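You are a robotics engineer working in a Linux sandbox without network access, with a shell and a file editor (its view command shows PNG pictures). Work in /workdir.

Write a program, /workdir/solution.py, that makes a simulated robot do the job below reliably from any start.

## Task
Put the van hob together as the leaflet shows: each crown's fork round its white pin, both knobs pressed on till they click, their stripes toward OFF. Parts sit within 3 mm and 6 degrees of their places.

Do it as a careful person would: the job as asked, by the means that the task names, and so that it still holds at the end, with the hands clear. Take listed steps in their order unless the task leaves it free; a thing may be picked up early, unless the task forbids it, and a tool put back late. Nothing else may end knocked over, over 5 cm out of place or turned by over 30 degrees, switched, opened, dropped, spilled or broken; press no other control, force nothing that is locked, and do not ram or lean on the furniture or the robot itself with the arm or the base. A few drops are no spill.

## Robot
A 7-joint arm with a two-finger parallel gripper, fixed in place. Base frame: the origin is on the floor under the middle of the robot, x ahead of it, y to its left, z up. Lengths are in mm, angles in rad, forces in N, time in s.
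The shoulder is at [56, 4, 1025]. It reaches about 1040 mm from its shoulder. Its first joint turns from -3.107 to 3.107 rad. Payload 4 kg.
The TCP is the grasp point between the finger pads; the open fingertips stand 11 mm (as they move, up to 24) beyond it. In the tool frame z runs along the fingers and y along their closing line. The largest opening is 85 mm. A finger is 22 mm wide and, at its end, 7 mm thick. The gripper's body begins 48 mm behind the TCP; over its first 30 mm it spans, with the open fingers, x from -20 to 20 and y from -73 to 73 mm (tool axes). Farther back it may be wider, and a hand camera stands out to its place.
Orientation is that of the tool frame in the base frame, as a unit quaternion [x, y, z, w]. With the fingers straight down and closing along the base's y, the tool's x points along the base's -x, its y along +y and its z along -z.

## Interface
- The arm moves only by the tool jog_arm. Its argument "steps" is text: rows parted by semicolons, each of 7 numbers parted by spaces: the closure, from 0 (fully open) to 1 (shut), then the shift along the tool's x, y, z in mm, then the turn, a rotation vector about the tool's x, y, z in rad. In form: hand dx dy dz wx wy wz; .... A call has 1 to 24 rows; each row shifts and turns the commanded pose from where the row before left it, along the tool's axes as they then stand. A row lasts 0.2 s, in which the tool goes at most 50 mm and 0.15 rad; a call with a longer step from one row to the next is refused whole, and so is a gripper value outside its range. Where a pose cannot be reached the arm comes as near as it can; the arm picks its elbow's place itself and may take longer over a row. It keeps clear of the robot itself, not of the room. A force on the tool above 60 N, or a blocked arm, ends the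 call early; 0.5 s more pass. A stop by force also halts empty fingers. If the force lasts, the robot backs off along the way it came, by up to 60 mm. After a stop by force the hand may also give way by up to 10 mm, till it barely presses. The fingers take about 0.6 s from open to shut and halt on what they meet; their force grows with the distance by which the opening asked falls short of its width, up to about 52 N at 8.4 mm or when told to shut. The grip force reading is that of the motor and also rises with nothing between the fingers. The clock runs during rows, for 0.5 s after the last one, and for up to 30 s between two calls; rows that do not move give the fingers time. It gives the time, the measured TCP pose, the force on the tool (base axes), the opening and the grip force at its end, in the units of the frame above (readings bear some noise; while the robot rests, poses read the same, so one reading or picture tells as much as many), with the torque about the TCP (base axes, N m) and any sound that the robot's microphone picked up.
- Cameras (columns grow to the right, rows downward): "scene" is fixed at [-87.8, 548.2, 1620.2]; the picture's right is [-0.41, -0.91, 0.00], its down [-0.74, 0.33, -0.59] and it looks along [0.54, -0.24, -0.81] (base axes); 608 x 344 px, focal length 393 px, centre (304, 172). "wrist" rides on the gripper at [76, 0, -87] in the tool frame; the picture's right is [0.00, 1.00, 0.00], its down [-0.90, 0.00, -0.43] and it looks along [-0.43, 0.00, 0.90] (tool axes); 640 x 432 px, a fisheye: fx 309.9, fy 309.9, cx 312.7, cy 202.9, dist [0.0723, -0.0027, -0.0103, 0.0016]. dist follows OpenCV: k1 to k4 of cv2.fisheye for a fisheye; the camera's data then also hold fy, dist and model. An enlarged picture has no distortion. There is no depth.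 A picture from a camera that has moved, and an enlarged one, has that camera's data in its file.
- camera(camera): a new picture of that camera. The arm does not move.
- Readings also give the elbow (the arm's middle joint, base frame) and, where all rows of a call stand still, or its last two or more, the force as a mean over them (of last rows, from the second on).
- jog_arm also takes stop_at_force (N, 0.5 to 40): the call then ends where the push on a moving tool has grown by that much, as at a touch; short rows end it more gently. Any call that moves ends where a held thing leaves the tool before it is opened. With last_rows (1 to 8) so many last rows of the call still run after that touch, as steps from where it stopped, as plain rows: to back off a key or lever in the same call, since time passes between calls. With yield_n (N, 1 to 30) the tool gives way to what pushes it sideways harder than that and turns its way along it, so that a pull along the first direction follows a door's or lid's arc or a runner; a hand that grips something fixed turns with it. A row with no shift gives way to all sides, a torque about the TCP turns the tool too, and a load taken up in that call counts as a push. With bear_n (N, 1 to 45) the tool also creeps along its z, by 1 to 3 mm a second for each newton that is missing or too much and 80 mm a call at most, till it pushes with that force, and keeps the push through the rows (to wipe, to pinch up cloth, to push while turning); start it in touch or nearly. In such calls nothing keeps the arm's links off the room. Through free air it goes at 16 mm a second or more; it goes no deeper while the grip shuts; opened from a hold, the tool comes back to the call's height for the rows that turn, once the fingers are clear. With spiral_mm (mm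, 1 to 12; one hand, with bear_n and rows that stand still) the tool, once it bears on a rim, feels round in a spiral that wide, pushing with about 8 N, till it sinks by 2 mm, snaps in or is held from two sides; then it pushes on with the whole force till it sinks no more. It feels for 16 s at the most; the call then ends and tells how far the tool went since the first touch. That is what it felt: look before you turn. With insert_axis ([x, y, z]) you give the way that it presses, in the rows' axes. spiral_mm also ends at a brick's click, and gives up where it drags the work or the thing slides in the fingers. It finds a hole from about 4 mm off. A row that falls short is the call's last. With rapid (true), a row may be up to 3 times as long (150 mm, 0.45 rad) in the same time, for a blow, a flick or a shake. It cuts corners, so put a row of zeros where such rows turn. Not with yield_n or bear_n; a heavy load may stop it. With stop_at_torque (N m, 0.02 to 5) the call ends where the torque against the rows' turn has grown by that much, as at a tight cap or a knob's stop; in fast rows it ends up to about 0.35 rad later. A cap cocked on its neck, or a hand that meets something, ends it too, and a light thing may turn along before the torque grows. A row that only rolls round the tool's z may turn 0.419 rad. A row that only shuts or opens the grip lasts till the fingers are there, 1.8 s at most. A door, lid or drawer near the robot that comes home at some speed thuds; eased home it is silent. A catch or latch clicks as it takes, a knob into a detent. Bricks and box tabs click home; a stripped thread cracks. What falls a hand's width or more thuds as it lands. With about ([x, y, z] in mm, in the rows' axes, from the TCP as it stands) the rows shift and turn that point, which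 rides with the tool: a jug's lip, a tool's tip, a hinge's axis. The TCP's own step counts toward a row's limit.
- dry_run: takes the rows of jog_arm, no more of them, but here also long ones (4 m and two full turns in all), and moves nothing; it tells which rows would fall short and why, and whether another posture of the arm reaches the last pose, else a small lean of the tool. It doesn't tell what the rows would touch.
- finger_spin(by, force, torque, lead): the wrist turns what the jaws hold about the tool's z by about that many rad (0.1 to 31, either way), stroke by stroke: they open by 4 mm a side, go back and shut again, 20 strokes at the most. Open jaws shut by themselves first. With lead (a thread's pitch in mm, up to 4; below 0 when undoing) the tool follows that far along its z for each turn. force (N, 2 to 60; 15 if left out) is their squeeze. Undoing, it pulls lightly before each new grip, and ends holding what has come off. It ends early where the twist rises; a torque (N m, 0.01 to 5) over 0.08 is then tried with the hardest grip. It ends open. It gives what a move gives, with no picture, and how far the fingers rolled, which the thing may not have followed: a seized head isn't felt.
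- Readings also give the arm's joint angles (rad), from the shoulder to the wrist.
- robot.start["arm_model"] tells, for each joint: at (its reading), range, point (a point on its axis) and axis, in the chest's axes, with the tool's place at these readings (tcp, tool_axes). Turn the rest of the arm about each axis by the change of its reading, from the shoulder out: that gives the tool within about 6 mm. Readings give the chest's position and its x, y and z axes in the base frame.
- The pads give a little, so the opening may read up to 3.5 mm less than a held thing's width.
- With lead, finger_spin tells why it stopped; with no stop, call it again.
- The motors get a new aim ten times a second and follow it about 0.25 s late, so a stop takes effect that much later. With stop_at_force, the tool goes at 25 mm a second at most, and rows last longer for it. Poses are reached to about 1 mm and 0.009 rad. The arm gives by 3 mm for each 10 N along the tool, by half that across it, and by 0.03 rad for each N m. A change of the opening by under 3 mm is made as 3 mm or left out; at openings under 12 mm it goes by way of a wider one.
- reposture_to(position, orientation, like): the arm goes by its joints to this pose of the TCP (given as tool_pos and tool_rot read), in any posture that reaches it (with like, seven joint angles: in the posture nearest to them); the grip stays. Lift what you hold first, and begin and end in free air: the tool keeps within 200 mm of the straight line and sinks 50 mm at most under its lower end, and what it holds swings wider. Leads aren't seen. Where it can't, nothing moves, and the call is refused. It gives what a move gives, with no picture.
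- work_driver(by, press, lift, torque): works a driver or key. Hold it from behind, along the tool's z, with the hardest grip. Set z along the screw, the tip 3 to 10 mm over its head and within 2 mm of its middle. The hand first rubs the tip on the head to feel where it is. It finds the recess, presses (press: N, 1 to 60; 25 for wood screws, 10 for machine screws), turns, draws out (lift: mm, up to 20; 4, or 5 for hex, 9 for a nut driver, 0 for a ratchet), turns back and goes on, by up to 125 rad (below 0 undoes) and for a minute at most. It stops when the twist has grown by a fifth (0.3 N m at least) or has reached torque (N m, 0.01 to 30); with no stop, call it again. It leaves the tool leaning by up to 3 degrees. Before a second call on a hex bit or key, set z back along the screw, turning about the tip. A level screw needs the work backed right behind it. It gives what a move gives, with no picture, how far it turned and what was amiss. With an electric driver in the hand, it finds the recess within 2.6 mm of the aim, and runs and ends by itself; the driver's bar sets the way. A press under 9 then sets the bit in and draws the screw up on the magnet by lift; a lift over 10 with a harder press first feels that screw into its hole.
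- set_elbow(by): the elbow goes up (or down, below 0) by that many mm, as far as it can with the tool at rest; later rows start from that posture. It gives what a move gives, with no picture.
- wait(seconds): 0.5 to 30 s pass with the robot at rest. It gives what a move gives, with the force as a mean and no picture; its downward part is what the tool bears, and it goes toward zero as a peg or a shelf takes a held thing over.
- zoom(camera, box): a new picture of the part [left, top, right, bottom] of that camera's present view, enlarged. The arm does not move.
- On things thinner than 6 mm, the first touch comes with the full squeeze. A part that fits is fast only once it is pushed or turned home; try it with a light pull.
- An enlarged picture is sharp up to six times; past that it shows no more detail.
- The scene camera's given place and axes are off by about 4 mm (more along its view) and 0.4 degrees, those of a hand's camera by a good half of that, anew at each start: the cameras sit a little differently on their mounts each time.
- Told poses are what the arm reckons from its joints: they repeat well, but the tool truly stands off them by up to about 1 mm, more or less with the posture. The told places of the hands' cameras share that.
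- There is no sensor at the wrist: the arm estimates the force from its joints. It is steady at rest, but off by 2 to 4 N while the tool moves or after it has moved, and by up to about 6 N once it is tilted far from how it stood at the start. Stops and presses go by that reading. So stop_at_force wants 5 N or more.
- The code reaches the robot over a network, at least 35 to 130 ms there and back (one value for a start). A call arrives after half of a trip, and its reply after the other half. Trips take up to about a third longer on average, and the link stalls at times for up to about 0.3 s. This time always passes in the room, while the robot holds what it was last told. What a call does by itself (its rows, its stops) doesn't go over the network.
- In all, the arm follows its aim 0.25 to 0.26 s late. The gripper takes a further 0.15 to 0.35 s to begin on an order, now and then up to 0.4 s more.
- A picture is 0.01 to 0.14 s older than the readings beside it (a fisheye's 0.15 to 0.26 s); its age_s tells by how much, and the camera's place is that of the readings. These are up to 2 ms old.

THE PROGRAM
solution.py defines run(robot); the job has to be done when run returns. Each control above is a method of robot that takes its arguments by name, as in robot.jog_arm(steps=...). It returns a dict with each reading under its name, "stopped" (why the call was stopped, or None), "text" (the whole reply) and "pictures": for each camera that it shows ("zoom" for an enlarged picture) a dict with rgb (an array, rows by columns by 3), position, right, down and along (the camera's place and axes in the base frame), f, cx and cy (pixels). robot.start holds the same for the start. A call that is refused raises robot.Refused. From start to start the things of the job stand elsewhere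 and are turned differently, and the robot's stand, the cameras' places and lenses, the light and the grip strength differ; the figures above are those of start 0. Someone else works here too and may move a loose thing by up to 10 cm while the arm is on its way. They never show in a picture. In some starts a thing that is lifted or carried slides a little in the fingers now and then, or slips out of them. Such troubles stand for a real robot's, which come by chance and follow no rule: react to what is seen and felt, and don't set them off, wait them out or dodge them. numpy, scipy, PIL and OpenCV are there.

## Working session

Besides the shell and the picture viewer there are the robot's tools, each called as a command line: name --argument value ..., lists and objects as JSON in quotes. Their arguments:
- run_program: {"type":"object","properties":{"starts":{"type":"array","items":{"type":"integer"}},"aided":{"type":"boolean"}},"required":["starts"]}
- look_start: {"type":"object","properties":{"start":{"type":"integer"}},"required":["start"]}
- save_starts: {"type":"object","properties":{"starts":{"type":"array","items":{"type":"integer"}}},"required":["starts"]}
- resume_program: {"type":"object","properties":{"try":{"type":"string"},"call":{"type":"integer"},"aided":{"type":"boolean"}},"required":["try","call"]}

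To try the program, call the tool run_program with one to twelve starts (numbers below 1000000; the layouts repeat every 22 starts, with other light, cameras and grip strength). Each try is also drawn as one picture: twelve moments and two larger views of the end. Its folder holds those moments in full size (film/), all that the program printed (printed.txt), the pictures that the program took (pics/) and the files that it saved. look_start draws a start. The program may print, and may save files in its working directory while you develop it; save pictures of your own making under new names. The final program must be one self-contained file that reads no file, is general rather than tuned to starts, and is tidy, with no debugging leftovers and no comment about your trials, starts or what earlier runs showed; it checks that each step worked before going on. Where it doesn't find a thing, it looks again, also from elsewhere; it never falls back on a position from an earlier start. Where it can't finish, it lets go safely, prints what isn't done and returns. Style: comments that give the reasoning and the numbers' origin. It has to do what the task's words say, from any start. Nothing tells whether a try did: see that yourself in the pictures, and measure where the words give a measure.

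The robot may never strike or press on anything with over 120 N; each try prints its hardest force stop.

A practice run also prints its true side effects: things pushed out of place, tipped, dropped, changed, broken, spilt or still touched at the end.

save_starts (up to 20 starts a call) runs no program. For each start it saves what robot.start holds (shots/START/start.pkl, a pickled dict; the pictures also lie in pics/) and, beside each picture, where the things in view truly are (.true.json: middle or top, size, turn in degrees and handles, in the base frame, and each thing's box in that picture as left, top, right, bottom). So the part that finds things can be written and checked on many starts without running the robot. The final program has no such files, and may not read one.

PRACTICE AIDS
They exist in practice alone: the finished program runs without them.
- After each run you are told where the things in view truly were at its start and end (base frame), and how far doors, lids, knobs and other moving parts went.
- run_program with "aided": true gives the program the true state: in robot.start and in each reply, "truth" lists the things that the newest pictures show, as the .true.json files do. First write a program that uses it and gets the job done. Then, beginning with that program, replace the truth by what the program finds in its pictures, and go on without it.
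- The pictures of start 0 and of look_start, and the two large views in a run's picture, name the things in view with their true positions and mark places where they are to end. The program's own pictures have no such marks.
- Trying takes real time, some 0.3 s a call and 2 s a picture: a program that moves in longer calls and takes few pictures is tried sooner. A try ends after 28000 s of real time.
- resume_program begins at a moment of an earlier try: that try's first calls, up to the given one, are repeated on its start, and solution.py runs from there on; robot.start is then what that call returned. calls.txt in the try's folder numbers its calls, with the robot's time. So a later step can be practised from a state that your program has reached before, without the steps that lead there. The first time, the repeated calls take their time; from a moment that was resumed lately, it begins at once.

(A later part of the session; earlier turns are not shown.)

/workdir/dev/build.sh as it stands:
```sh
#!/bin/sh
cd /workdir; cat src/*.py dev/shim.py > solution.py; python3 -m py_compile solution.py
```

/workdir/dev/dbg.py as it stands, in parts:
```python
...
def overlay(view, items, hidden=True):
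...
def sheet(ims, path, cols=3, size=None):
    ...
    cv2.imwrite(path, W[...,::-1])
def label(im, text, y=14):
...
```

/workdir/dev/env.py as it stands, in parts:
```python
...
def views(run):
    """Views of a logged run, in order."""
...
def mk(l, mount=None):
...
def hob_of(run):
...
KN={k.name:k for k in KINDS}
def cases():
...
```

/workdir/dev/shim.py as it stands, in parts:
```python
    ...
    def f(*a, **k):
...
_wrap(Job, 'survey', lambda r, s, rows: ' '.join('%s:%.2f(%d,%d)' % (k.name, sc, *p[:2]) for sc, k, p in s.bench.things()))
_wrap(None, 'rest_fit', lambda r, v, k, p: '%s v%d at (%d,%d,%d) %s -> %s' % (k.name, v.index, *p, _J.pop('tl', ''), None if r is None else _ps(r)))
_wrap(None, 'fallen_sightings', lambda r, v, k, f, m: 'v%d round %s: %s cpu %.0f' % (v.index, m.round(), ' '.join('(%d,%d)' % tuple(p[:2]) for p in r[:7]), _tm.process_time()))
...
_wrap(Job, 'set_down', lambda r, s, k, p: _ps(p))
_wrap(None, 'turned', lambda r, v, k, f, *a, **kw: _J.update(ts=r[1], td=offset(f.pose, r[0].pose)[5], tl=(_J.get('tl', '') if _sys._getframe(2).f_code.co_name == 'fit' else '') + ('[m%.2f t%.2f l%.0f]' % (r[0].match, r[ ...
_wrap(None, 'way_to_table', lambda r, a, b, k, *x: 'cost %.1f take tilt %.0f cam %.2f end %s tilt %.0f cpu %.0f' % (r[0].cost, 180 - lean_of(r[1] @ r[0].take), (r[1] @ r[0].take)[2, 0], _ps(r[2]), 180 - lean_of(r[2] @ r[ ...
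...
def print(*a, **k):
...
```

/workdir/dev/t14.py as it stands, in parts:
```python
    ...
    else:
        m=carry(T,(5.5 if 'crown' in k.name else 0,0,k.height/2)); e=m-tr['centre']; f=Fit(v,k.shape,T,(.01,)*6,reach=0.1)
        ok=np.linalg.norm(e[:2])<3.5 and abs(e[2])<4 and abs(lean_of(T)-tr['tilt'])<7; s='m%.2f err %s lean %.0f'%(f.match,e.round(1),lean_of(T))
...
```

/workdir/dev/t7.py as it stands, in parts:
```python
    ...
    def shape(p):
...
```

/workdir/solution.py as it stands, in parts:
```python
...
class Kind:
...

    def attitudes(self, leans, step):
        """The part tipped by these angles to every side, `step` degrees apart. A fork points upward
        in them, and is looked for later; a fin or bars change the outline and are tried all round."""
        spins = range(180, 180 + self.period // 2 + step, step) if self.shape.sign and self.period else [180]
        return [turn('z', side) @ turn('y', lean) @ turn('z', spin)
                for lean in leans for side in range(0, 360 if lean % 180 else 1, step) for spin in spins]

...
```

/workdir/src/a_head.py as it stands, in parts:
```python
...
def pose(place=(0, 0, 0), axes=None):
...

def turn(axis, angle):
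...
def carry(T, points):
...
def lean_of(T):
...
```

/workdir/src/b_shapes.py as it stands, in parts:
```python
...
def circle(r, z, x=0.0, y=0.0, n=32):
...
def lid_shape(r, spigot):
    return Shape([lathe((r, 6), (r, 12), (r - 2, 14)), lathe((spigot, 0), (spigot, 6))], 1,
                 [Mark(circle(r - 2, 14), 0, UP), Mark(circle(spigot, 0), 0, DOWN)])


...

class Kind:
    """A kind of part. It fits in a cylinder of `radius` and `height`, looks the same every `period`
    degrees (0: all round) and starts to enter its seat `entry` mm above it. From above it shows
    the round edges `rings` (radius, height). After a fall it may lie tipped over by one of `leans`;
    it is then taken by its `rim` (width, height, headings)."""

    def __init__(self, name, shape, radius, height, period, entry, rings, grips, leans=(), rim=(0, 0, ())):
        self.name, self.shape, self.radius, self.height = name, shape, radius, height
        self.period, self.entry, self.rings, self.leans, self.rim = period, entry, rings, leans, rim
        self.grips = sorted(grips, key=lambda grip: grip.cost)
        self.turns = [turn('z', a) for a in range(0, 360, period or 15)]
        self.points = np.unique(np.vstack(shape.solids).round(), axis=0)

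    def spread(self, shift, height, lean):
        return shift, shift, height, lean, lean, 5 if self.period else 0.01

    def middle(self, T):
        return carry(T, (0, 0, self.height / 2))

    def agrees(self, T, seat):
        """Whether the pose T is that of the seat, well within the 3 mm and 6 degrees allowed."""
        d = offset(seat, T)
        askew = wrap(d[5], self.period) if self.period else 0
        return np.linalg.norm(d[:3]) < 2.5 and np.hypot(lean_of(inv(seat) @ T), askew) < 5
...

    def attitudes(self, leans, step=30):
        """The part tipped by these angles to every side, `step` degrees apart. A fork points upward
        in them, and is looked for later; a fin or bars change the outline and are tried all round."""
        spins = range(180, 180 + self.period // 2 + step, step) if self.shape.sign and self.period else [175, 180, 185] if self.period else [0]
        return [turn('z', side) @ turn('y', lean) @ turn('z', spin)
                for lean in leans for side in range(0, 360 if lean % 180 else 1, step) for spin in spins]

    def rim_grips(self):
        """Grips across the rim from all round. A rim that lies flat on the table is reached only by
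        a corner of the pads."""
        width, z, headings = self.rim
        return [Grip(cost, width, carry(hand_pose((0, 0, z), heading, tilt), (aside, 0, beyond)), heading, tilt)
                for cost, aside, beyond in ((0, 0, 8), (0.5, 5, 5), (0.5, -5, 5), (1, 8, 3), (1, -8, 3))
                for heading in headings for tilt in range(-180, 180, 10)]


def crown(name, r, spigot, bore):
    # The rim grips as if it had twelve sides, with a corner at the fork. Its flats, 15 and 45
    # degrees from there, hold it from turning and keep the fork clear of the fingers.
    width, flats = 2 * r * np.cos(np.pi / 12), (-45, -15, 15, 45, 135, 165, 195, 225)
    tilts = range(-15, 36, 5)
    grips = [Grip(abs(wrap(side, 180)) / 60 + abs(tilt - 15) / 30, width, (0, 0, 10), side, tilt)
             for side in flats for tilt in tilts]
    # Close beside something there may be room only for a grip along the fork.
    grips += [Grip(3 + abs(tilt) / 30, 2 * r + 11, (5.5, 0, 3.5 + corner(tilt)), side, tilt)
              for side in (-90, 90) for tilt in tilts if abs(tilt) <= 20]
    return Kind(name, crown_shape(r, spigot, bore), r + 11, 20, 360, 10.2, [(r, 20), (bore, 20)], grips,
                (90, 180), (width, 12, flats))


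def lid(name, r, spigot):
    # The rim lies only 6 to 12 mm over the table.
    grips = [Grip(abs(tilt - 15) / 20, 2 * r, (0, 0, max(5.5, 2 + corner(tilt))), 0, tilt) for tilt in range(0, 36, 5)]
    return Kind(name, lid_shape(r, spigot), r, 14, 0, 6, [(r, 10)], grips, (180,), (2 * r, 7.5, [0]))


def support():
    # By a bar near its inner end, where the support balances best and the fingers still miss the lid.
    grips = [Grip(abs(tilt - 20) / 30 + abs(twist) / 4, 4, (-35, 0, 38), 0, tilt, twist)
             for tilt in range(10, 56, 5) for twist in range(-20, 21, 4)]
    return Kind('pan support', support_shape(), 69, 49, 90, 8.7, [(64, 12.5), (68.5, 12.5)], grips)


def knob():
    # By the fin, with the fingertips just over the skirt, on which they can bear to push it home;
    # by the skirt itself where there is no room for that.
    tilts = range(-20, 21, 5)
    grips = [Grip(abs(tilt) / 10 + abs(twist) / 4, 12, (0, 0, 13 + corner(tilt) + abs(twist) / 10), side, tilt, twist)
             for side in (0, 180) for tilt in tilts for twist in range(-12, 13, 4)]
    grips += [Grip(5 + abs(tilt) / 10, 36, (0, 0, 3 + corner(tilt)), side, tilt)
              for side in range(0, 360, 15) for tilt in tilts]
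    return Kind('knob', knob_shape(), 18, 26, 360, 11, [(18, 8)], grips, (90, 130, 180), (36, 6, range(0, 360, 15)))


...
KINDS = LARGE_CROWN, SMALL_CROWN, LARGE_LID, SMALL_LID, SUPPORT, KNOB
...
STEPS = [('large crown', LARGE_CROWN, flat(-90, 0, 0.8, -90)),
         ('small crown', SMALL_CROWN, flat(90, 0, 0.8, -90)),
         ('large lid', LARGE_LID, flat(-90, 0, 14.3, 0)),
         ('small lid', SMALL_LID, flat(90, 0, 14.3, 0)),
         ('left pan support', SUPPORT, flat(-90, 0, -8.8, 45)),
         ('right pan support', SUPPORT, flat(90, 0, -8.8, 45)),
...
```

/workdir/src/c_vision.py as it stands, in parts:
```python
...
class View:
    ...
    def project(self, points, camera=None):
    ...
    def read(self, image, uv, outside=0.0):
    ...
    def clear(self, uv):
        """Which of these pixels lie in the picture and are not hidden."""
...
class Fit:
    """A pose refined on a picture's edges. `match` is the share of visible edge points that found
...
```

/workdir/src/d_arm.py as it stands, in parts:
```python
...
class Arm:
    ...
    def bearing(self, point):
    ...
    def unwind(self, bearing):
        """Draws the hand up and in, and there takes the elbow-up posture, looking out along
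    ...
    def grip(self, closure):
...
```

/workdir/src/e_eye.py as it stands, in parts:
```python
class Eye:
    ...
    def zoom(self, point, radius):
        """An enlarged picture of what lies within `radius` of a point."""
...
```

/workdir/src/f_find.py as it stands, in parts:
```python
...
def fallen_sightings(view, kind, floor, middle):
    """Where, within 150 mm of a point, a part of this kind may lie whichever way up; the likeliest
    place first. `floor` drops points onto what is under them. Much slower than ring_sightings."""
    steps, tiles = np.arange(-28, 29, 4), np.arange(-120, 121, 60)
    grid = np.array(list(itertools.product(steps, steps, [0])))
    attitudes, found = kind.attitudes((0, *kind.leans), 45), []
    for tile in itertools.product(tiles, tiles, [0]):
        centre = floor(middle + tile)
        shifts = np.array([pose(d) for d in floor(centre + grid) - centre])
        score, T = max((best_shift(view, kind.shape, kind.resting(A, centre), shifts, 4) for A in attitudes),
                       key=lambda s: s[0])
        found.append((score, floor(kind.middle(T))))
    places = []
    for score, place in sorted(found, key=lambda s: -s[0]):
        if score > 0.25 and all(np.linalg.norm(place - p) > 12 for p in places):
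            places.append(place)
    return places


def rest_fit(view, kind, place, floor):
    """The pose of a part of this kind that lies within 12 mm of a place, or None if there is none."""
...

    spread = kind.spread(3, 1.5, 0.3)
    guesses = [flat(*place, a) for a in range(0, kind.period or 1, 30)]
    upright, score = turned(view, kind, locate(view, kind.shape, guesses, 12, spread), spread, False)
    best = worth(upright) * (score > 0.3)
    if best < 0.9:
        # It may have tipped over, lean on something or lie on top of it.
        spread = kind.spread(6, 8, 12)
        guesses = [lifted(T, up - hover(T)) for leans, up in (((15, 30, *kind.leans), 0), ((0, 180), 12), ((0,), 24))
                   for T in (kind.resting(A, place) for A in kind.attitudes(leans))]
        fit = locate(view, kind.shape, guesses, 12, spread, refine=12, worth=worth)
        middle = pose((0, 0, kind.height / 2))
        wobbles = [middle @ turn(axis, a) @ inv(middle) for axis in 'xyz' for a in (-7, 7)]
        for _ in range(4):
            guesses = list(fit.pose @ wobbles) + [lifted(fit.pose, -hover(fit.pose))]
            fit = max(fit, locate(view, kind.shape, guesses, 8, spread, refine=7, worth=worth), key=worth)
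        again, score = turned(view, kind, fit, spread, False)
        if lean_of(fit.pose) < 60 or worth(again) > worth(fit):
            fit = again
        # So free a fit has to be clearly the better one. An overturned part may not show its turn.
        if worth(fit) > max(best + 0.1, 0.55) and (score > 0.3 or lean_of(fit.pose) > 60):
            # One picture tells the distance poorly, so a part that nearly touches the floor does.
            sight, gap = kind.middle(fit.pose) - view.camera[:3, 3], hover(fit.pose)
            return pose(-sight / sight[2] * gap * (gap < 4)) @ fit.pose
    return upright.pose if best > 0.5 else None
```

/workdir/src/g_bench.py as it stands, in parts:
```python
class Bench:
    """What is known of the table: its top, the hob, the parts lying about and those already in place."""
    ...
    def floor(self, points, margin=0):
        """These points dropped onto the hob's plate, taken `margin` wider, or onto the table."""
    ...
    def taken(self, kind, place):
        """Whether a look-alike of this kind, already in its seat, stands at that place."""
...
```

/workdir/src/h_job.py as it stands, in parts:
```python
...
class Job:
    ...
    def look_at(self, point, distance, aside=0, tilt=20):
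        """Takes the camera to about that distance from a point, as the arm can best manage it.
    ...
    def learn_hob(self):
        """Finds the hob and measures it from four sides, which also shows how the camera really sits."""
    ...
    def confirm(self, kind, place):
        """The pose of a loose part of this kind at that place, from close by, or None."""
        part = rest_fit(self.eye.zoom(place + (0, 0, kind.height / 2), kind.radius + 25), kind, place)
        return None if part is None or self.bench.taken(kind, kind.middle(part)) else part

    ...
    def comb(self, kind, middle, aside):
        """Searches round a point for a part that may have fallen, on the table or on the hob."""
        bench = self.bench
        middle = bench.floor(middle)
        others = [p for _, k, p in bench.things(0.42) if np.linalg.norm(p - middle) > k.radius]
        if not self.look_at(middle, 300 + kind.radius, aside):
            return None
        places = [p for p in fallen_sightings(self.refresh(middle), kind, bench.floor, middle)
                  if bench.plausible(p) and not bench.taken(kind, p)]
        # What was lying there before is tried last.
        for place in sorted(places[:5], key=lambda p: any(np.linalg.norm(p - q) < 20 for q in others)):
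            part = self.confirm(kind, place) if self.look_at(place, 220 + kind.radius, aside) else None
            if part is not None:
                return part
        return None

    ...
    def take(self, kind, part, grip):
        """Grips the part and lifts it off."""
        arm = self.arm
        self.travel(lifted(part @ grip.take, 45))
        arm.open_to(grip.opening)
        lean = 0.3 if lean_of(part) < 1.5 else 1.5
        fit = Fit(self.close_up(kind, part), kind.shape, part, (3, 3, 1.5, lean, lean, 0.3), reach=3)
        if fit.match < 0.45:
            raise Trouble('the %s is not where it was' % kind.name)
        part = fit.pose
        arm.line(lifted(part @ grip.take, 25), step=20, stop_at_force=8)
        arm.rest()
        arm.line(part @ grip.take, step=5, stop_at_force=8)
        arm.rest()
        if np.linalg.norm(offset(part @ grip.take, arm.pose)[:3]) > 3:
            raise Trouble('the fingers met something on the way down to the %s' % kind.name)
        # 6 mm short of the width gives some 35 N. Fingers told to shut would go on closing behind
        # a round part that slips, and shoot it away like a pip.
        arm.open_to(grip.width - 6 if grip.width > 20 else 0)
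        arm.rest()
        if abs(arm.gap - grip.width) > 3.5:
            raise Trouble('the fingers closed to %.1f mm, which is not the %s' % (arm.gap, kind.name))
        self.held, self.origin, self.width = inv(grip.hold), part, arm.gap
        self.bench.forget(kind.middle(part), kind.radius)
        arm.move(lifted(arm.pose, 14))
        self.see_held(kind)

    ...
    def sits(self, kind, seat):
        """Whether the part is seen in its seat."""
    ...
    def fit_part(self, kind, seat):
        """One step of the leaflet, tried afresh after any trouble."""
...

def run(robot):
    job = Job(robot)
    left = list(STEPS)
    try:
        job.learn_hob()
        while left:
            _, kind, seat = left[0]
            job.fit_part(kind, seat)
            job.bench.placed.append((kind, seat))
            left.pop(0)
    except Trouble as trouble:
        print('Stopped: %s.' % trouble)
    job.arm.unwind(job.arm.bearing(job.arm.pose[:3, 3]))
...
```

View /workdir/pics/m.png

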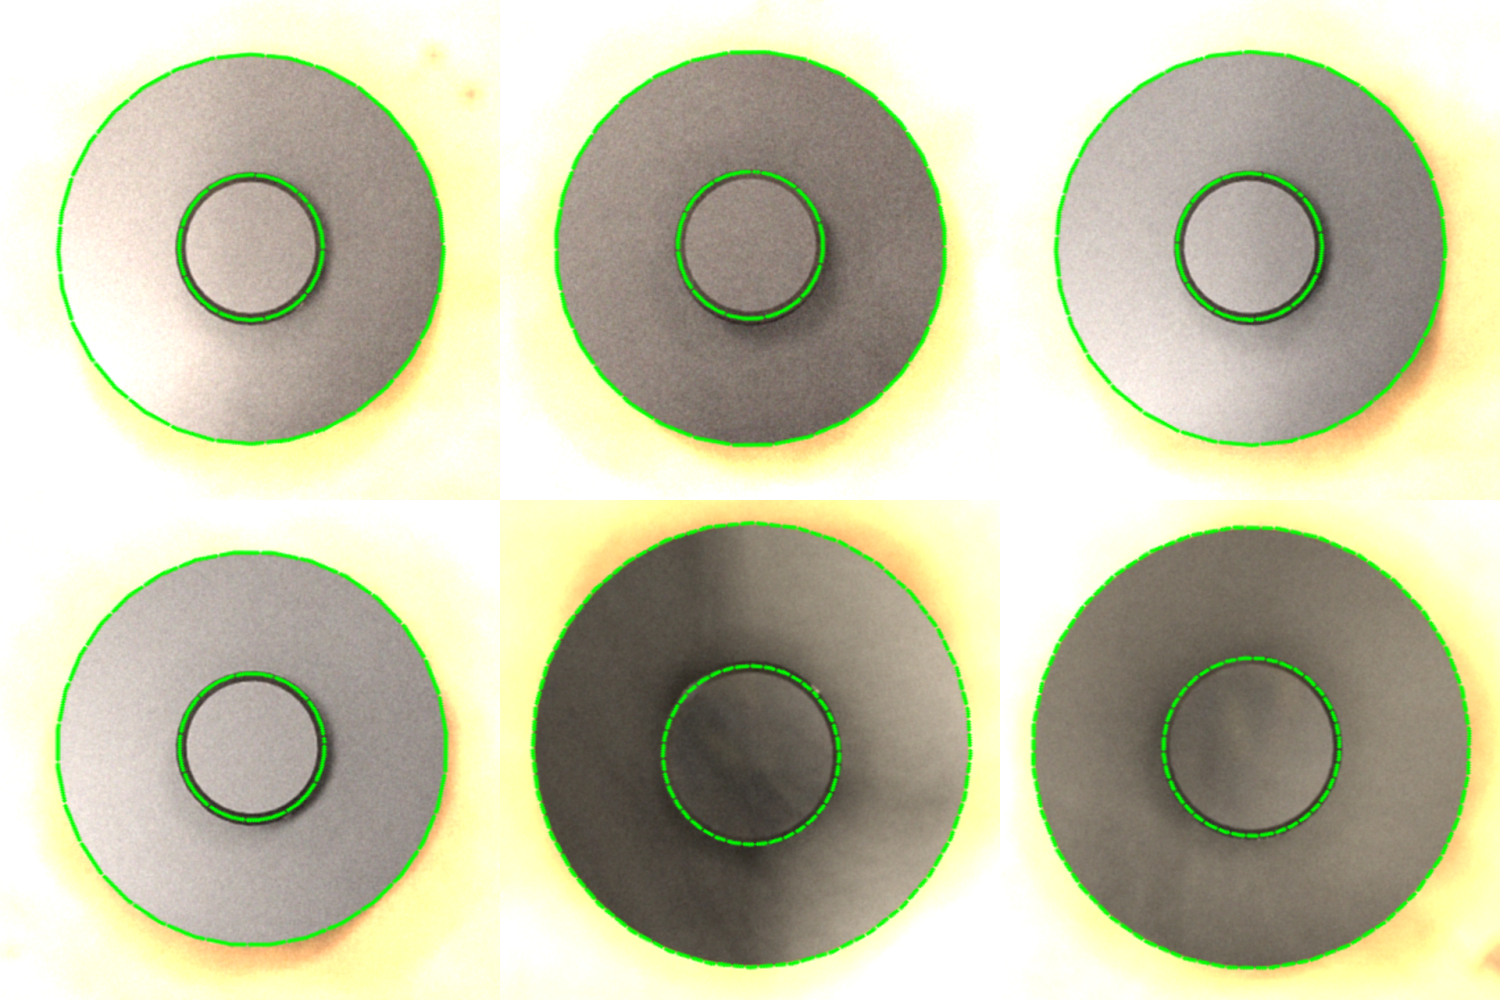

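```bash
cd /workdir && sed -i 's/Mark(circle(spigot, 0), 0, DOWN)\])/Mark(circle(spigot - 0.7, 0), -1, DOWN)])/' src/b_shapes.py && sed -i "s/m=carry(T,(5.5 if 'crown' in k.name else 0,0,k.height\/2)); e=m-tr\['centre'\]/m=carry(T,(5.5 if 'crown' in k.name and tr['tilt']!=90 else 0,0,k.height\/2)); e=m-tr['centre']/" dev/t14.py && python3 dev/t14.py 2 3 18 19 46 47 22 30 36 52 53 54 50 56 58 0 44
cat > dev/t18.py <<'E'
# rest_fit on the confirm views of normal runs: same result as then?
exec(open('/workdir/dev/env.py').read())
import time
for run in sys.argv[1:]:
    b=Bench(hob_of(run)); out=[]
    for i,l in enumerate(views(run)):
        if l['tag'] in('confirm','find') and l['pic'].get('dist') is None and l.get('fits'):
            n,T0,T,m=max(l['fits'],key=lambda f:f[3]); k=KN[n]; v=mk(l); t=time.time()
            P=rest_fit(v,k,b.floor(T[:3,3]+(3,-2,0)),b.floor)
            out.append('%s:%s m%.2f %s %.0fs'%(i,n[:9],m,'NONE' if P is None else 'd%.1f l%.0f'%(np.linalg.norm((P-T)[:3,3]),lean_of(P)),time.time()-t))
    print(run,' | '.join(out),flush=True)
E
python3 dev/t18.py $(cd runs; ls -d 009_start*)
```

```text
2 ok  small lid tilt 180 m0.93 err [0.4 0.  0.8] lean 180 1.2s
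3 ok  small lid tilt 180 m1.00 err [ 0.1 -0.1  0.8] lean 180 1.1s
18 ok  small lid tilt 180 m0.93 err [-0.   1.2  1.5] lean 180 1.1s
19 ok  small lid tilt 180 m0.82 err [-0.2  0.8  1.6] lean 180 1.3s
46 ok  large lid tilt 180 m0.94 err [0.2 1.1 1.5] lean 180 1.2s
47 ok  large lid tilt 180 m1.00 err [0.4 0.9 1.4] lean 180 1.3s
22 ok  pan support tilt 1 m0.86 err [-0.5  1.6  1.1] lean 1 4.3s
30 ok  pan support tilt 3 m0.77 err [ 0.7 -0.5  0.7] lean 3 4.3s
36 ok  pan support tilt 7 m0.74 err [-0.7 -0.3  1.5] lean 7 4.5s
52 ok  pan support tilt 26 m0.30 err [ 0.2 -1.8 -2.2] lean 26 4.4s
53 ok  pan support tilt 26 m0.32 err [ 0.1 -1.5 -2.2] lean 26 4.3s
54 ok  pan support tilt 20 m0.62 err [ 1.  -1.5 -0. ] lean 21 4.4s
50 ok  small lid tilt 9 m0.82 err [ 0.5 -1.7  0.1] lean 8 1.3s
56 ok  knob tilt 0 m0.85 err [-0.2 -1.1  0.2] lean 0 4.6s
58 ok  knob tilt 0 m0.94 err [ 0.8 -1.6 -0.2] lean 0 0.3s
0 ok  small crown tilt 0 m0.57 err [0.6 0.5 0.9] lean 0 2.6s
44 ok  small crown tilt 0 m0.57 err [0.1 1.6 0.6] lean 0 2.6s
bad 0
009_start10 10:large cro m0.99 d0.0 l0 0s | 17:small cro m0.96 d0.0 l0 0s | 24:large lid m0.91 d0.0 l0 0s | 29:large lid m0.89 d0.0 l0 1s | 36:small lid m1.00 d0.0 l0 0s | 43:pan suppo m0.94 d0.0 l0 0s | 50:pan suppo m0.90 d0.0 l0 0s | 57:knob m0.98 d0.0 l0 0s | 64:knob m0.91 d0.0 l0 0s
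009_start12 10:large cro m0.99 d0.0 l0 0s | 14:large cro m0.98 d0.0 l0 0s | 21:small cro m0.98 d0.0 l0 0s | 28:large lid m0.87 d0.0 l0 1s | 35:small lid m1.00 d0.0 l0 0s | 42:pan suppo m0.82 d0.0 l0 4s | 49:pan suppo m0.87 d0.0 l0 4s | 56:knob m0.87 d0.0 l0 4s | 59:knob m0.88 d0.0 l0 4s | 68:knob m0.91 d0.0 l0 0s
009_start13 10:large cro m0.98 d0.0 l0 0s | 17:small cro m0.88 d0.0 l0 2s | 24:large lid m1.00 d0.0 l0 0s | 31:small lid m1.00 d0.0 l0 0s | 38:pan suppo m0.89 d0.0 l0 4s | 45:pan suppo m0.93 d0.0 l0 0s | 52:knob m0.96 d0.0 l0 0s | 59:knob m0.93 d0.0 l0 0s
009_start14 10:large cro m0.99 d0.0 l0 0s | 17:small cro m0.97 d0.0 l0 0s | 24:large lid m0.99 d0.0 l0 0s | 31:small lid m1.00 d0.0 l0 0s | 38:pan suppo m0.81 d0.0 l0 4s | 45:pan suppo m0.92 d0.0 l0 0s | 52:knob m0.95 d0.0 l0 0s | 59:knob m0.96 d0.0 l0 0s
009_start15 10:large cro m0.98 d0.0 l0 0s | 15:large cro m0.98 d0.0 l0 0s | 22:small cro m0.98 d0.0 l0 0s | 29:large lid m1.00 d0.0 l0 0s | 36:small lid m1.00 d0.0 l0 0s | 43:pan suppo m0.85 d0.0 l0 4s | 47:pan suppo m0.83 d0.0 l0 4s | 54:pan suppo m0.82 d0.0 l0 4s | 61:knob m0.91 d0.0 l0 0s | 68:knob m0.99 d0.0 l0 0s
009_start16 10:large cro m0.99 d0.0 l0 0s | 17:small cro m0.97 d0.0 l0 0s | 24:large lid m0.90 d0.0 l0 0s | 31:small lid m1.00 d0.0 l0 0s | 38:pan suppo m0.89 d0.0 l0 4s | 41:pan suppo m0.94 d0.0 l0 0s | 49:pan suppo m0.88 d0.0 l0 4s | 56:knob m0.95 d0.0 l0 0s | 63:knob m0.95 d0.0 l0 0s
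009_start17 10:large cro m0.98 d0.0 l0 0s | 17:small cro m0.98 d0.0 l0 0s | 24:large lid m1.00 d0.0 l0 0s | 31:small lid m1.00 d0.0 l0 0s | 38:pan suppo m0.84 d0.0 l0 4s | 45:pan suppo m0.82 d0.0 l0 4s | 52:knob m0.95 d0.1 l0 0s | 59:knob m0.99 d0.1 l1 0s
009_start18 10:large cro m0.98 d0.0 l0 0s | 17:small cro m0.98 d0.0 l0 0s | 24:large lid m1.00 d0.0 l0 0s | 31:small lid m1.00 d0.0 l0 0s | 38:pan suppo m0.86 d0.0 l0 4s | 45:pan suppo m0.84 d0.0 l0 4s | 52:knob m0.91 d0.0 l0 0s | 59:knob m0.97 d0.0 l0 0s
009_start19 10:large cro m0.96 d0.0 l0 0s | 14:large cro m0.97 d0.0 l0 0s | 21:small cro m0.97 d0.0 l0 0s | 28:large lid m1.00 d0.0 l0 0s | 35:small lid m1.00 d0.0 l0 0s | 42:pan suppo m0.94 d0.0 l0 0s | 49:pan suppo m0.90 d0.0 l0 0s | 56:knob m0.93 d0.0 l0 0s | 63:knob m0.95 d0.1 l0 0s
009_start5 10:large cro m0.98 d0.0 l0 0s | 17:small cro m0.94 d0.0 l0 0s | 24:large lid m0.98 d0.0 l0 0s | 31:small lid m1.00 d0.0 l0 0s | 38:pan suppo m0.96 d0.0 l0 0s | 41:pan suppo m0.93 d0.0 l0 0s | 45:pan suppo m0.95 d0.0 l0 0s | 52:pan suppo m0.93 d0.0 l0 0s | 59:knob m0.98 d0.0 l0 0s | 66:knob m0.95 d0.0 l0 0s
009_start8 10:large cro m0.98 d0.0 l0 0s | 17:small cro m0.99 d0.0 l0 0s | 21:small cro m0.98 d0.0 l0 0s | 28:large lid m0.92 d0.0 l0 0s | 33:large lid m0.47 d17.7 l179 1s | 36:large lid m0.16 d14.5 l178 1s | 38:large lid m0.47 d17.8 l179 1s | 40:large lid m0.47 d17.5 l179 1s | 42:large lid m0.47 d17.7 l179 1s
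```

```bash
cd /workdir && python3 - <<'E'
p='src/f_find.py'; s=open(p).read()
s=s.replace("""            # One picture tells the distance poorly, so a part that nearly touches the floor does.
""","""            # A picture tells a small part's distance poorly, so one that seems to touch the floor does.
""").replace("(gap < 4))","(gap < 100 / kind.radius))")
open(p,'w').write(s)
E
cat > dev/t19.py <<'E'
exec(open('/workdir/dev/env.py').read())
ims=[]
def test(run,i,v,k,place,b,what):
    P=rest_fit(v,k,place,b.floor)
    if P is not None:
        f=Fit(v,k.shape,P,(.01,)*6,reach=0.1); p=carry(P,k.points); h=(p-b.floor(p))[:,2].min()
        print(run,i,k.name,'ON',what,'m%.2f lean %.0f hover %.0f'%(f.match,lean_of(P),h),flush=True); ims.append(label(cv2.resize(overlay(v,[f]),(640,640)),'%s on %s'%(k.name,what),24))
for run in sys.argv[1:]:
    b=Bench(hob_of(run)); seen=set()
    for i,l in enumerate(views(run)):
        if l['tag'] in('confirm','find') and l['pic'].get('dist') is None and l.get('fits'):
            n,T0,T,m=max(l['fits'],key=lambda f:f[3]); v=mk(l)
            if n in seen: continue
            seen.add(n)
            for k in KINDS[:4]+KINDS[5:]:
                if k.name!=n: test(run,i,v,k,b.floor(T[:3,3]),b,n)
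        if i in (2,4):
            v=mk(l,views(run)[8]['mount']); x=-90 if i==2 else 90
            for k in KINDS[:4]+KINDS[5:]:
                test(run,i,v,k,b.floor(carry(b.hob,(x,0,0))),b,'cup%d'%x)
if ims: sheet(ims[:20],'pics/m.png',5,300)
E
python3 dev/t19.py 009_start10 009_start13 009_start16 009_start19
```

```text
(no output)
```

```bash
cd /workdir && cat > dev/t20.py <<'E'
exec(open('/workdir/dev/env.py').read())
import time
C=cases(); rng=np.random.default_rng(0); sel=[int(x) for x in sys.argv[1:]] or range(len(C))
for n in sel:
    c=C[n]; k=c['K']; v=mk(c['L'][c['wide']]); b=Bench(c['hob']); b.placed=[(KN[a],s) for a,s in c['placed']]; tr=np.array(c['truth']['centre'],float)
    d=np.linalg.norm((tr-c['last'])[:2])
    if not v.clear(v.project(tr+circle(k.radius,0))).all() or d>260: print(n,k.name,'not in view',round(d)); continue
    mid=b.floor(c['last'] if d<120 else tr+(c['last']-tr)*100/d); t=time.time()
    P=[p for p in fallen_sightings(v,k,b.floor,mid) if not b.taken(k,p)]; e=[np.linalg.norm((p-tr)[:2]) for p in P]
    r=next((i for i,x in enumerate(e) if x<13),None)
    print(n,k.name,'tilt',c['truth']['tilt'],'d',round(d),'rank',r,'of',len(P),'err %.0f'%min(e+[999]),'%.1fs'%(time.time()-t),flush=True)
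E
python3 dev/t20.py
```

```text
0 small crown not in view 239
1 small crown tilt 0 d 239 rank 2 of 13 err 13 7.8s
2 small lid tilt 180 d 28 rank 0 of 5 err 1 0.4s
3 small lid tilt 180 d 28 rank 0 of 6 err 3 0.4s
4 pan support tilt 0 d 197 rank 0 of 1 err 2 1.1s
5 pan support not in view 197
6 pan support tilt 20 d 189 rank 0 of 2 err 11 1.1s
7 pan support not in view 189
8 knob tilt 90 d 100 rank 1 of 14 err 1 12.7s
9 knob tilt 90 d 100 rank 1 of 18 err 1 12.5s
10 knob tilt 90 d 13 rank 0 of 5 err 2 12.4s
11 knob tilt 90 d 13 rank 0 of 5 err 2 11.5s
12 small crown tilt 90 d 45 rank 7 of 8 err 2 6.6s
13 small crown tilt 90 d 45 rank 4 of 7 err 4 6.3s
14 small crown tilt 90 d 38 rank 3 of 6 err 6 6.4s
15 small crown tilt 90 d 38 rank 5 of 9 err 6 6.5s
16 large lid not in view 318
17 large lid not in view 318
18 small lid tilt 180 d 26 rank 0 of 4 err 2 0.4s
19 small lid tilt 180 d 26 rank 0 of 5 err 2 0.4s
20 pan support tilt 0 d 199 rank 0 of 1 err 1 1.1s
21 pan support not in view 199
22 pan support tilt 1 d 237 rank 0 of 1 err 2 1.1s
23 pan support not in view 237
24 knob tilt 180 d 198 rank 0 of 11 err 3 10.7s
25 knob not in view 198
26 knob tilt 90 d 12 rank 0 of 8 err 5 12.3s
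27 knob tilt 90 d 12 rank 0 of 10 err 5 11.9s
28 pan support not in view 287
29 pan support not in view 287
30 pan support not in view 260
31 pan support not in view 260
32 knob tilt 131 d 34 rank 0 of 9 err 2 12.5s
33 knob tilt 131 d 34 rank 0 of 8 err 2 11.5s
34 pan support tilt 27 d 219 rank 0 of 1 err 13 1.1s
35 pan support tilt 27 d 219 rank 0 of 1 err 13 1.0s
36 pan support not in view 420
37 pan support not in view 420
38 knob tilt 90 d 11 rank 0 of 8 err 2 11.2s
39 knob tilt 90 d 11 rank 0 of 7 err 2 10.2s
40 knob tilt 28 d 252 rank 0 of 13 err 7 9.1s
41 knob not in view 252
42 large crown tilt 0 d 150 rank 0 of 14 err 7 6.8s
43 large crown tilt 0 d 150 rank 0 of 16 err 7 7.6s
44 small crown not in view 273
45 small crown not in view 273
46 large lid tilt 180 d 25 rank 0 of 4 err 0 0.5s
47 large lid tilt 180 d 25 rank 0 of 6 err 0 0.5s
48 large lid tilt 0 d 118 rank 0 of 4 err 2 0.5s
49 large lid tilt 0 d 118 rank 0 of 4 err 2 0.5s
50 small lid not in view 156
51 small lid tilt 9 d 156 rank 0 of 3 err 3 0.3s
52 pan support not in view 381
53 pan support not in view 381
54 pan support not in view 467
55 pan support not in view 467
56 knob not in view 313
57 knob not in view 313
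58 knob not in view 348
59 knob not in view 348
60 large crown tilt 180 d 39 rank 0 of 13 err 6 7.4s
61 large crown tilt 180 d 39 rank 0 of 13 err 6 6.9s
62 large lid tilt 0 d 119 rank 0 of 7 err 3 0.4s
63 large lid tilt 0 d 119 rank 0 of 7 err 2 0.4s
64 pan support not in view 275
65 pan support not in view 275
66 pan support not in view 261
67 pan support not in view 261
68 knob tilt 0 d 82 rank 0 of 13 err 3 10.9s
69 knob tilt 0 d 82 rank 0 of 13 err 7 11.1s
70 knob tilt 0 d 9 rank 0 of 4 err 3 11.3s
71 knob tilt 0 d 9 rank 0 of 4 err 1 10.7s
```

```bash
cd /workdir && grep -h " take m" runs/01[123]_start*/dev.txt | awk '{print $(NF-2), $NF}' | sort -n | uniq -c | awk '{printf "%s:%s(%s) ", $2,$3,$1}'; echo; grep -h -B3 -A6 "left the tool" runs/00[789]*/dev.txt runs/01[123]*/dev.txt | cut -c1-220 | head -120
```

```text
3.9:45(1) 3.9:46(1) 4.0:33(1) 4.0:34(1) 4.0:37(2) 4.0:38(1) 4.0:39(1) 4.0:44(2) 4.1:39(1) 4.1:40(3) 4.1:41(1) 4.1:42(2) 4.1:43(1) 4.1:48(1) 11.8:43(1) 11.9:46(1) 11.9:51(1) 12.0:37(1) 12.0:43(1) 12.0:49(1) 12.1:40(1) 12.1:42(2) 12.1:44(1) 12.1:48(1) 34.8:25(1) 36.0:24(1) 36.0:26(1) 36.0:28(1) 36.0:29(1) 36.0:30(1) 36.0:32(1) 36.0:35(1) 40.3:24(1) 40.3:28(1) 40.3:29(1) 40.3:34(1) 40.3:35(1) 40.4:36(1) 40.5:27(1) 40.5:29(2) 40.9:28(1) 43.1:21(1) 43.2:24(1) 43.2:26(1) 43.2:27(1) 43.3:26(1) 43.5:25(1) 43.5:29(1) 43.6:28(1) 43.9:24(1) 44.0:25(1) 51.9:29(1) 51.9:30(1) 51.9:34(1) 51.9:40(1) 52.0:28(1) 52.0:29(1) 52.0:36(1) 52.1:25(1) 52.1:31(2) 52.2:35(1) 54.8:25(1) 55.1:28(1) 55.3:27(1) 55.5:24(1) 55.5:26(1) 55.6:25(1) 55.6:28(1) 55.6:29(1) 56.1:29(1) 
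 500.3 stand_fit pan support v62 m0.96 (380.3 540.1 740.5 y116.0 l0.1) off [-0.15  0.54 -0.12]
 507.9 take gap 4.1 vs plan [ 0.    0.65 -0.15 -0.02 -0.19  0.39] joints [0.403, 1.04, -0.819, 1.391, 0.517, 0.799, 0.824] F [0.4, -0.1, 1.6]
 510.1 see_held v63 m0.96 n288 moved [-0.31 -1.14  0.28  0.   -0.11 -0.17] doubt [0.03 0.03 0.05 0.06 0.05 0.04] fits 1
 511.9    call jog_arm stopped: stopped in row 3: the held thing left the tool; the commanded pose is now the measured one | heard: thud / stopped in row 3: the held thing left the tool; the commanded pose is now the mea
 515.1 back_off done
 541.8 survey pan support:0.60(383,530) knob:0.59(516,107) knob:0.55(753,25) knob:0.31(319,180)
 547.2 stand_fit pan support v69 m0.91 (383.4 531.8 740.8 y116.2 l0.1) off [ 0.21  0.78 -0.54]
 547.2 choose_grip heading 0 tilt 15 twist 0 pick-joints [ 1.15  0.79  0.    1.56  0.3   0.61 -0.92]
 553.7 stand_fit pan support v70 m0.91 (383.0 531.6 740.7 y116.1 l0.1) off [-0.4  -0.17 -0.15]
 561.2 take gap 4.1 vs plan [ 0.73 -0.27 -0.79  0.14 -0.13  0.03] joints [1.066, 0.799, -0.141, 1.545, 0.457, 0.653, -1.044] F [0.6, -0.6, 0.8]
--
 167.5 choose_grip heading 0 tilt 15 twist 0 width 56 j7 2.3
 185.5 take v25 m0.81 n244 d[-0.62  0.13 -0.23 -0.    0.   -0.02] gap 55.8 grip 46
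 186.7 see_held v26 m0.88 n263 moved [ 0.16 -0.11  0.04  0.01  0.01 -0.  ] turn 1.00 0.0 fits 1
 189.6    call jog_arm stopped in row 5: the held thing left the tool |  F [-0.2, -0.4, 1.3] gap 44.9
 189.6 PRINT Trying again: the arm stopped: stopped in row 5: the held thing left the tool; the commanded pose is now the measured one.
 192.5 back_off done at [359.3 323.  898.9]
 209.0 stand_fit large lid v29 m0.89 turn 1.00 (297.6 295.2 740.6 y-0.0 l0.0)
 209.0 choose_grip heading 0 tilt 15 twist 0 width 56 j7 -2.3
 226.6 take v30 m0.82 n247 d[-0.22  0.23 -0.27 -0.01  0.   -0.1 ] gap 55.4 grip 46
 227.7 see_held v31 m0.93 n280 moved [ 0.46  0.28  0.16  0.51  0.26 -0.  ] turn 1.00 0.0 fits 1
 233.1 see_held v32 m0.86 n257 moved [ 0.46  0.03 -0.29  0.01 -0.02 -0.  ] turn 1.00 0.0 fits 1
--
 382.0 fit_part === done pan support cpu 7
 397.4 stand_fit knob v56 m0.86 turn 0.87 (408.0 125.7 740.4 y-125.5 l0.2)
 397.4 choose_grip heading 0 tilt 5 twist 0 width 12 j7 -2.7
 416.1    call jog_arm stopped in row 2: the held thing left the tool |  F [0.2, -1.0, -1.1] gap 0.0
 416.1 TROUBLE in take the arm stopped: stopped in row 2: the held thing left the tool; the commanded pose is now the measured one
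 416.1 PRINT Trying again: the arm stopped: stopped in row 2: the held thing left the tool; the commanded pose is now the measured one.
 419.0 back_off done at [409.6 128.  864.2]
 435.3 stand_fit knob v59 m0.88 turn 0.87 (408.4 126.6 740.8 y-125.4 l0.2)
 435.3 choose_grip heading 180 tilt -5 twist 0 width 12 j7 0.5
 450.4 take v60 m0.96 n287 d[-0.24  0.02  0.11 -0.   -0.02  0.03] gap 12.1 grip 37
 451.4 see_held v61 m0.96 n289 moved [-0.77  0.25 -0.03  0.18  0.23 -0.2 ] turn 0.84 -0.0 fits 2
 461.0 see_held v62 m0.88 n263 moved [ 1.3   0.03 -4.37 -0.24  0.24  0.14] turn 0.82 -0.0 fits 2
--
  59.0 choose_grip heading 165 tilt 15 twist 0 width 52 j7 1.9
  75.6 take v11 m0.90 n269 d[-0.13  0.05 -1.1   0.01 -0.1  -0.28] gap 51.9 grip 48
  76.6 see_held v12 m0.88 n264 moved [ 0.27 -0.77  0.13 -0.22  0.03 -0.12] turn 0.56 0.0 fits 2
  79.5    call jog_arm stopped in row 6: the held thing left the tool | heard: thud F [-0.5, -2.1, 0.9] gap 44.0
  79.5 PRINT Trying again: the arm stopped: stopped in row 6: the held thing left the tool; the commanded pose is now the measured one.
  82.2 back_off done at [584.3 151.7 903.1]
  98.0 stand_fit large crown v15 m0.98 turn 0.78 (613.5 100.8 740.9 y-91.9 l0.1)
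  98.0 choose_grip heading -165 tilt 15 twist 0 width 52 j7 2.0
 114.0 take v16 m0.92 n276 d[-0.1  -0.43 -0.36  0.04 -0.09 -0.02] gap 51.9 grip 48
 115.0 see_held v17 m0.88 n264 moved [-0.01 -0.63  0.28 -0.06 -0.6   0.02] turn 0.61 0.0 fits 2
 121.1 see_held v18 m0.80 n239 moved [ 1.73  0.2  -6.04  0.19 -0.46  0.9 ] turn 0.65 -0.0 fits 2
--
 259.9 fit_part === done small lid cpu 4
 274.0 stand_fit pan support v38 m0.96 turn 0.90 (805.1 68.0 740.5 y50.9 l0.0)
 274.0 choose_grip heading 0 tilt 20 twist 0 width 4 j7 -1.1
 291.3    call jog_arm stopped in row 2: the held thing left the tool |  F [1.2, -0.7, 2.0] gap 0.0
 291.3 TROUBLE in take the arm stopped: stopped in row 2: the held thing left the tool; the commanded pose is now the measured one
 291.3 PRINT Trying again: the arm stopped: stopped in row 2: the held thing left the tool; the commanded pose is now the measured one.
 294.7 back_off done at [772.6  95.5 886.6]
 310.9 stand_fit pan support v41 m0.93 turn 0.86 (799.0 73.2 740.2 y52.9 l0.1)
 310.9 choose_grip heading 0 tilt 20 twist 0 width 4 j7 1.2
 316.8 TROUBLE in take the pan support is not where it was
 316.8 PRINT Trying again: the pan support is not where it was.
 320.1 back_off done at [773.5  39.  896.3]
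--
 210.4 choose_grip heading 0 tilt 15 twist 0 width 56 j7 -2.1
 228.0 take v29 m0.78 n234 d[-0.2   0.09 -0.14 -0.02 -0.05 -0.12] gap 55.9 grip 50
 229.1 see_held v30 m0.88 n265 moved [ 0.23  0.31  0.56  1.05 -0.41 -0.  ] turn 1.00 0.0 fits 1
 231.8    call jog_arm stopped in row 3: the held thing left the tool | heard: thud F [-1.9, -0.8, 0.1] gap 47.2
 231.8 PRINT Trying again: the arm stopped: stopped in row 3: the held thing left the tool; the commanded pose is now the measured one.
 234.6 back_off done at [365.9 344.2 898.8]
 251.7 stand_fit large lid v33 m0.47 turn 1.00 None
 256.4    call jog_arm  | out of reach, approached as far as the arm can: row 4 (row 4: the arm would meet the robot's body; short by 31.0 mm and 0.052 rad) F [0.5, 0.5, 0.4] gap 85.3
 257.3    call set_elbow  | out of reach, approached as far as the arm can: row 1 F [0.6, 0.5, 0.2] gap 85.3
 258.2    call jog_arm  | out of reach, approached as far as the arm can: row 1 (row 1: the arm would meet the robot's body; short by 19.0 mm and 0.035 rad) F [0.5, 0.6, 0.2] gap 85.3
 259.1    call set_elbow  | out of reach, approached as far as the arm can: row 1 F [0.5, 0.6, 0.1] gap 85.3
```

```bash
cd /workdir && python3 - <<'E'
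p='src/b_shapes.py'; s=open(p).read()
a=s.index("    def attitudes"); b=s.index("    def rim_grips")
s=s[:a]+'''    def attitudes(self, leans, step):
        """The part tipped by these angles to every side, `step` degrees apart, with each of its spins."""
        return [turn('z', side) @ turn('y', lean) @ turn('z', spin)
                for lean in leans for side in range(0, 360 if lean % 180 else 1, step) for spin in self.spins]

'''+s[b:]
a=s.index("class Kind:"); b=s.index("    def spread")
s=s[:a]+'''class Kind:
    """A kind of part. It fits in a cylinder of `radius` and `height`, looks the same every `period`
    degrees (0: all round) and starts to enter its seat `entry` mm above it. From above it shows
    the round edges `rings` (radius, height). After a fall it may lie tipped over by one of `leans`,
    and is looked for with each of `spins` about its own axis; it is then taken by its `rim`
    (width, height, headings)."""

    def __init__(self, name, shape, radius, height, period, entry, rings, grips, leans, spins, rim=(0, 0, ())):
        self.name, self.shape, self.radius, self.height = name, shape, radius, height
        self.period, self.entry, self.rings = period, entry, rings
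        self.leans, self.spins, self.rim = leans, spins, rim
        self.grips = sorted(grips, key=lambda grip: grip.cost)
        self.turns = [turn('z', a) for a in range(0, 360, period or 15)]
        self.points = np.unique(np.vstack(shape.solids).round(), axis=0)

'''+s[b:]
s=s.replace("                (90, 180), (width, 12, flats))","                (90, 180), (175, 180, 185), (width, 12, flats))")
s=s.replace("grips, (180,), (2 * r, 7.5, [0]))","grips, [180], [0], (2 * r, 7.5, [0]))")
s=s.replace("[(64, 12.5), (68.5, 12.5)], grips)","[(64, 12.5), (68.5, 12.5)], grips, [], (0, 30, 60))")
s=s.replace("[(18, 8)], grips, (90, 130, 180), (36, 6, range(0, 360, 15)))","[(18, 8)], grips,\n                (90, 130, 180), range(0, 180, 30), (36, 6, range(0, 360, 15)))")
open(p,'w').write(s)
p='src/f_find.py'; s=open(p).read()
s=s.replace("kind.attitudes(leans))]","kind.attitudes(leans, 30))]")
s=s.replace("    attitudes, found = kind.attitudes((0, *kind.leans), 45), []","    attitudes, found = kind.attitudes((0, 20, *kind.leans), 60)[::1], []")
open(p,'w').write(s)
E
sed -i 's/(0, 20, \*kind.leans), 60)\[::1\]/(0, *(kind.leans or [20])), 45)/' src/f_find.py; python3 dev/t20.py 1 6 8 12 13 14 15 34 35 40 42
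```

```text
1 small crown tilt 0 d 239 rank 2 of 13 err 13 6.1s
6 pan support tilt 20 d 189 rank 0 of 4 err 2 12.2s
8 knob tilt 90 d 100 rank 1 of 15 err 1 13.6s
12 small crown tilt 90 d 45 rank 7 of 8 err 2 6.8s
13 small crown tilt 90 d 45 rank 4 of 7 err 4 6.6s
14 small crown tilt 90 d 38 rank 3 of 6 err 6 6.8s
15 small crown tilt 90 d 38 rank 5 of 9 err 6 6.7s
34 pan support tilt 27 d 219 rank 0 of 3 err 2 14.0s
35 pan support tilt 27 d 219 rank 0 of 1 err 2 13.9s
40 knob tilt 28 d 252 rank 0 of 13 err 7 12.1s
42 large crown tilt 0 d 150 rank 0 of 14 err 7 7.7s
```

```bash
cd /workdir && python3 - <<'E'
p='src/b_shapes.py'; s=open(p).read()
s=s.replace("grips, [], (0, 30, 60))","grips, [30], (0, 30, 60))")
open(p,'w').write(s)
p='src/f_find.py'; s=open(p).read()
s=s.replace("(0, *(kind.leans or [20]))","(0, *kind.leans)").replace("(((15, 30, *kind.leans), 0)","(({15, 30, *kind.leans}, 0)")
open(p,'w').write(s)
p='src/h_job.py'; s=open(p).read()
s=s.replace("""        part = rest_fit(self.eye.zoom(place + (0, 0, kind.height / 2), kind.radius + 25), kind, place)
""","""        view = self.eye.zoom(place + (0, 0, kind.height / 2), kind.radius + 25)
        part = rest_fit(view, kind, place, self.bench.floor)
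""")
s=s.replace("sorted(places[:5], key","sorted(places[:8], key")
s=s.replace("6 mm short of the width gives some 35 N.","6 mm short of the width gives 25 to 35 N.")
a=s.index("\n\ndef run(robot):")
s=s[:a]+'''
    # Finishing

    def inspect(self):
        """The names of the parts that are no longer seen in their seats. A lid vouches for the crown
        that it covers."""
        arm, amiss = self.arm, []
        arm.unwind(arm.bearing(self.bench.hob[:3, 3]))
        for name, kind, seat in STEPS[2:]:
            seat = self.bench.hob @ seat
            if not any(self.look_at(kind.middle(seat), 200 + kind.radius, aside) and self.sits(kind, seat)
                       for aside in (0, 40)):
                amiss.append(name)
        return amiss

    def retire(self):
        """Takes the hand well clear of everything."""
        try:
            self.arm.unwind(self.arm.bearing(self.arm.pose[:3, 3]))
        except Trouble as trouble:
            print('The arm stays where it is: %s.' % trouble)


def run(robot):
    job = Job(robot)
    left = [name for name, _, _ in STEPS]
    try:
        job.learn_hob()
        for name, kind, seat in STEPS:
            job.fit_part(kind, seat)
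            job.bench.placed.append((kind, seat))
            left.remove(name)
        left = job.inspect()
    except Trouble as trouble:
        print('Stopped: %s.' % trouble)
    job.retire()
    print('Not done: %s.' % ', '.join(left) if left else 'The hob is together.')
'''
open(p,'w').write(s)
p='dev/shim.py'; s=open(p).read()
s=s.replace("lambda r, v, k, p: '%s v%d at","lambda r, v, k, p, fl: '%s v%d at").replace("== 'fit' else","== 'rest_fit' else")
open(p,'w').write(s)
E
dev/build.sh; grep -n "rest_fit" dev/shim.py | cut -c1-200
```

```text
55:_wrap(None, 'rest_fit', lambda r, v, k, p, fl: '%s v%d at (%d,%d,%d) %s -> %s' % (k.name, v.index, *p, _J.pop('tl', ''), None if r is None else _ps(r)))
60:_wrap(None, 'turned', lambda r, v, k, f, *a, **kw: _J.update(ts=r[1], td=offset(f.pose, r[0].pose)[5], tl=(_J.get('tl', '') if _sys._getframe(2).f_code.co_name == 'rest_fit' else '') + ('[m%.2f t%.
```

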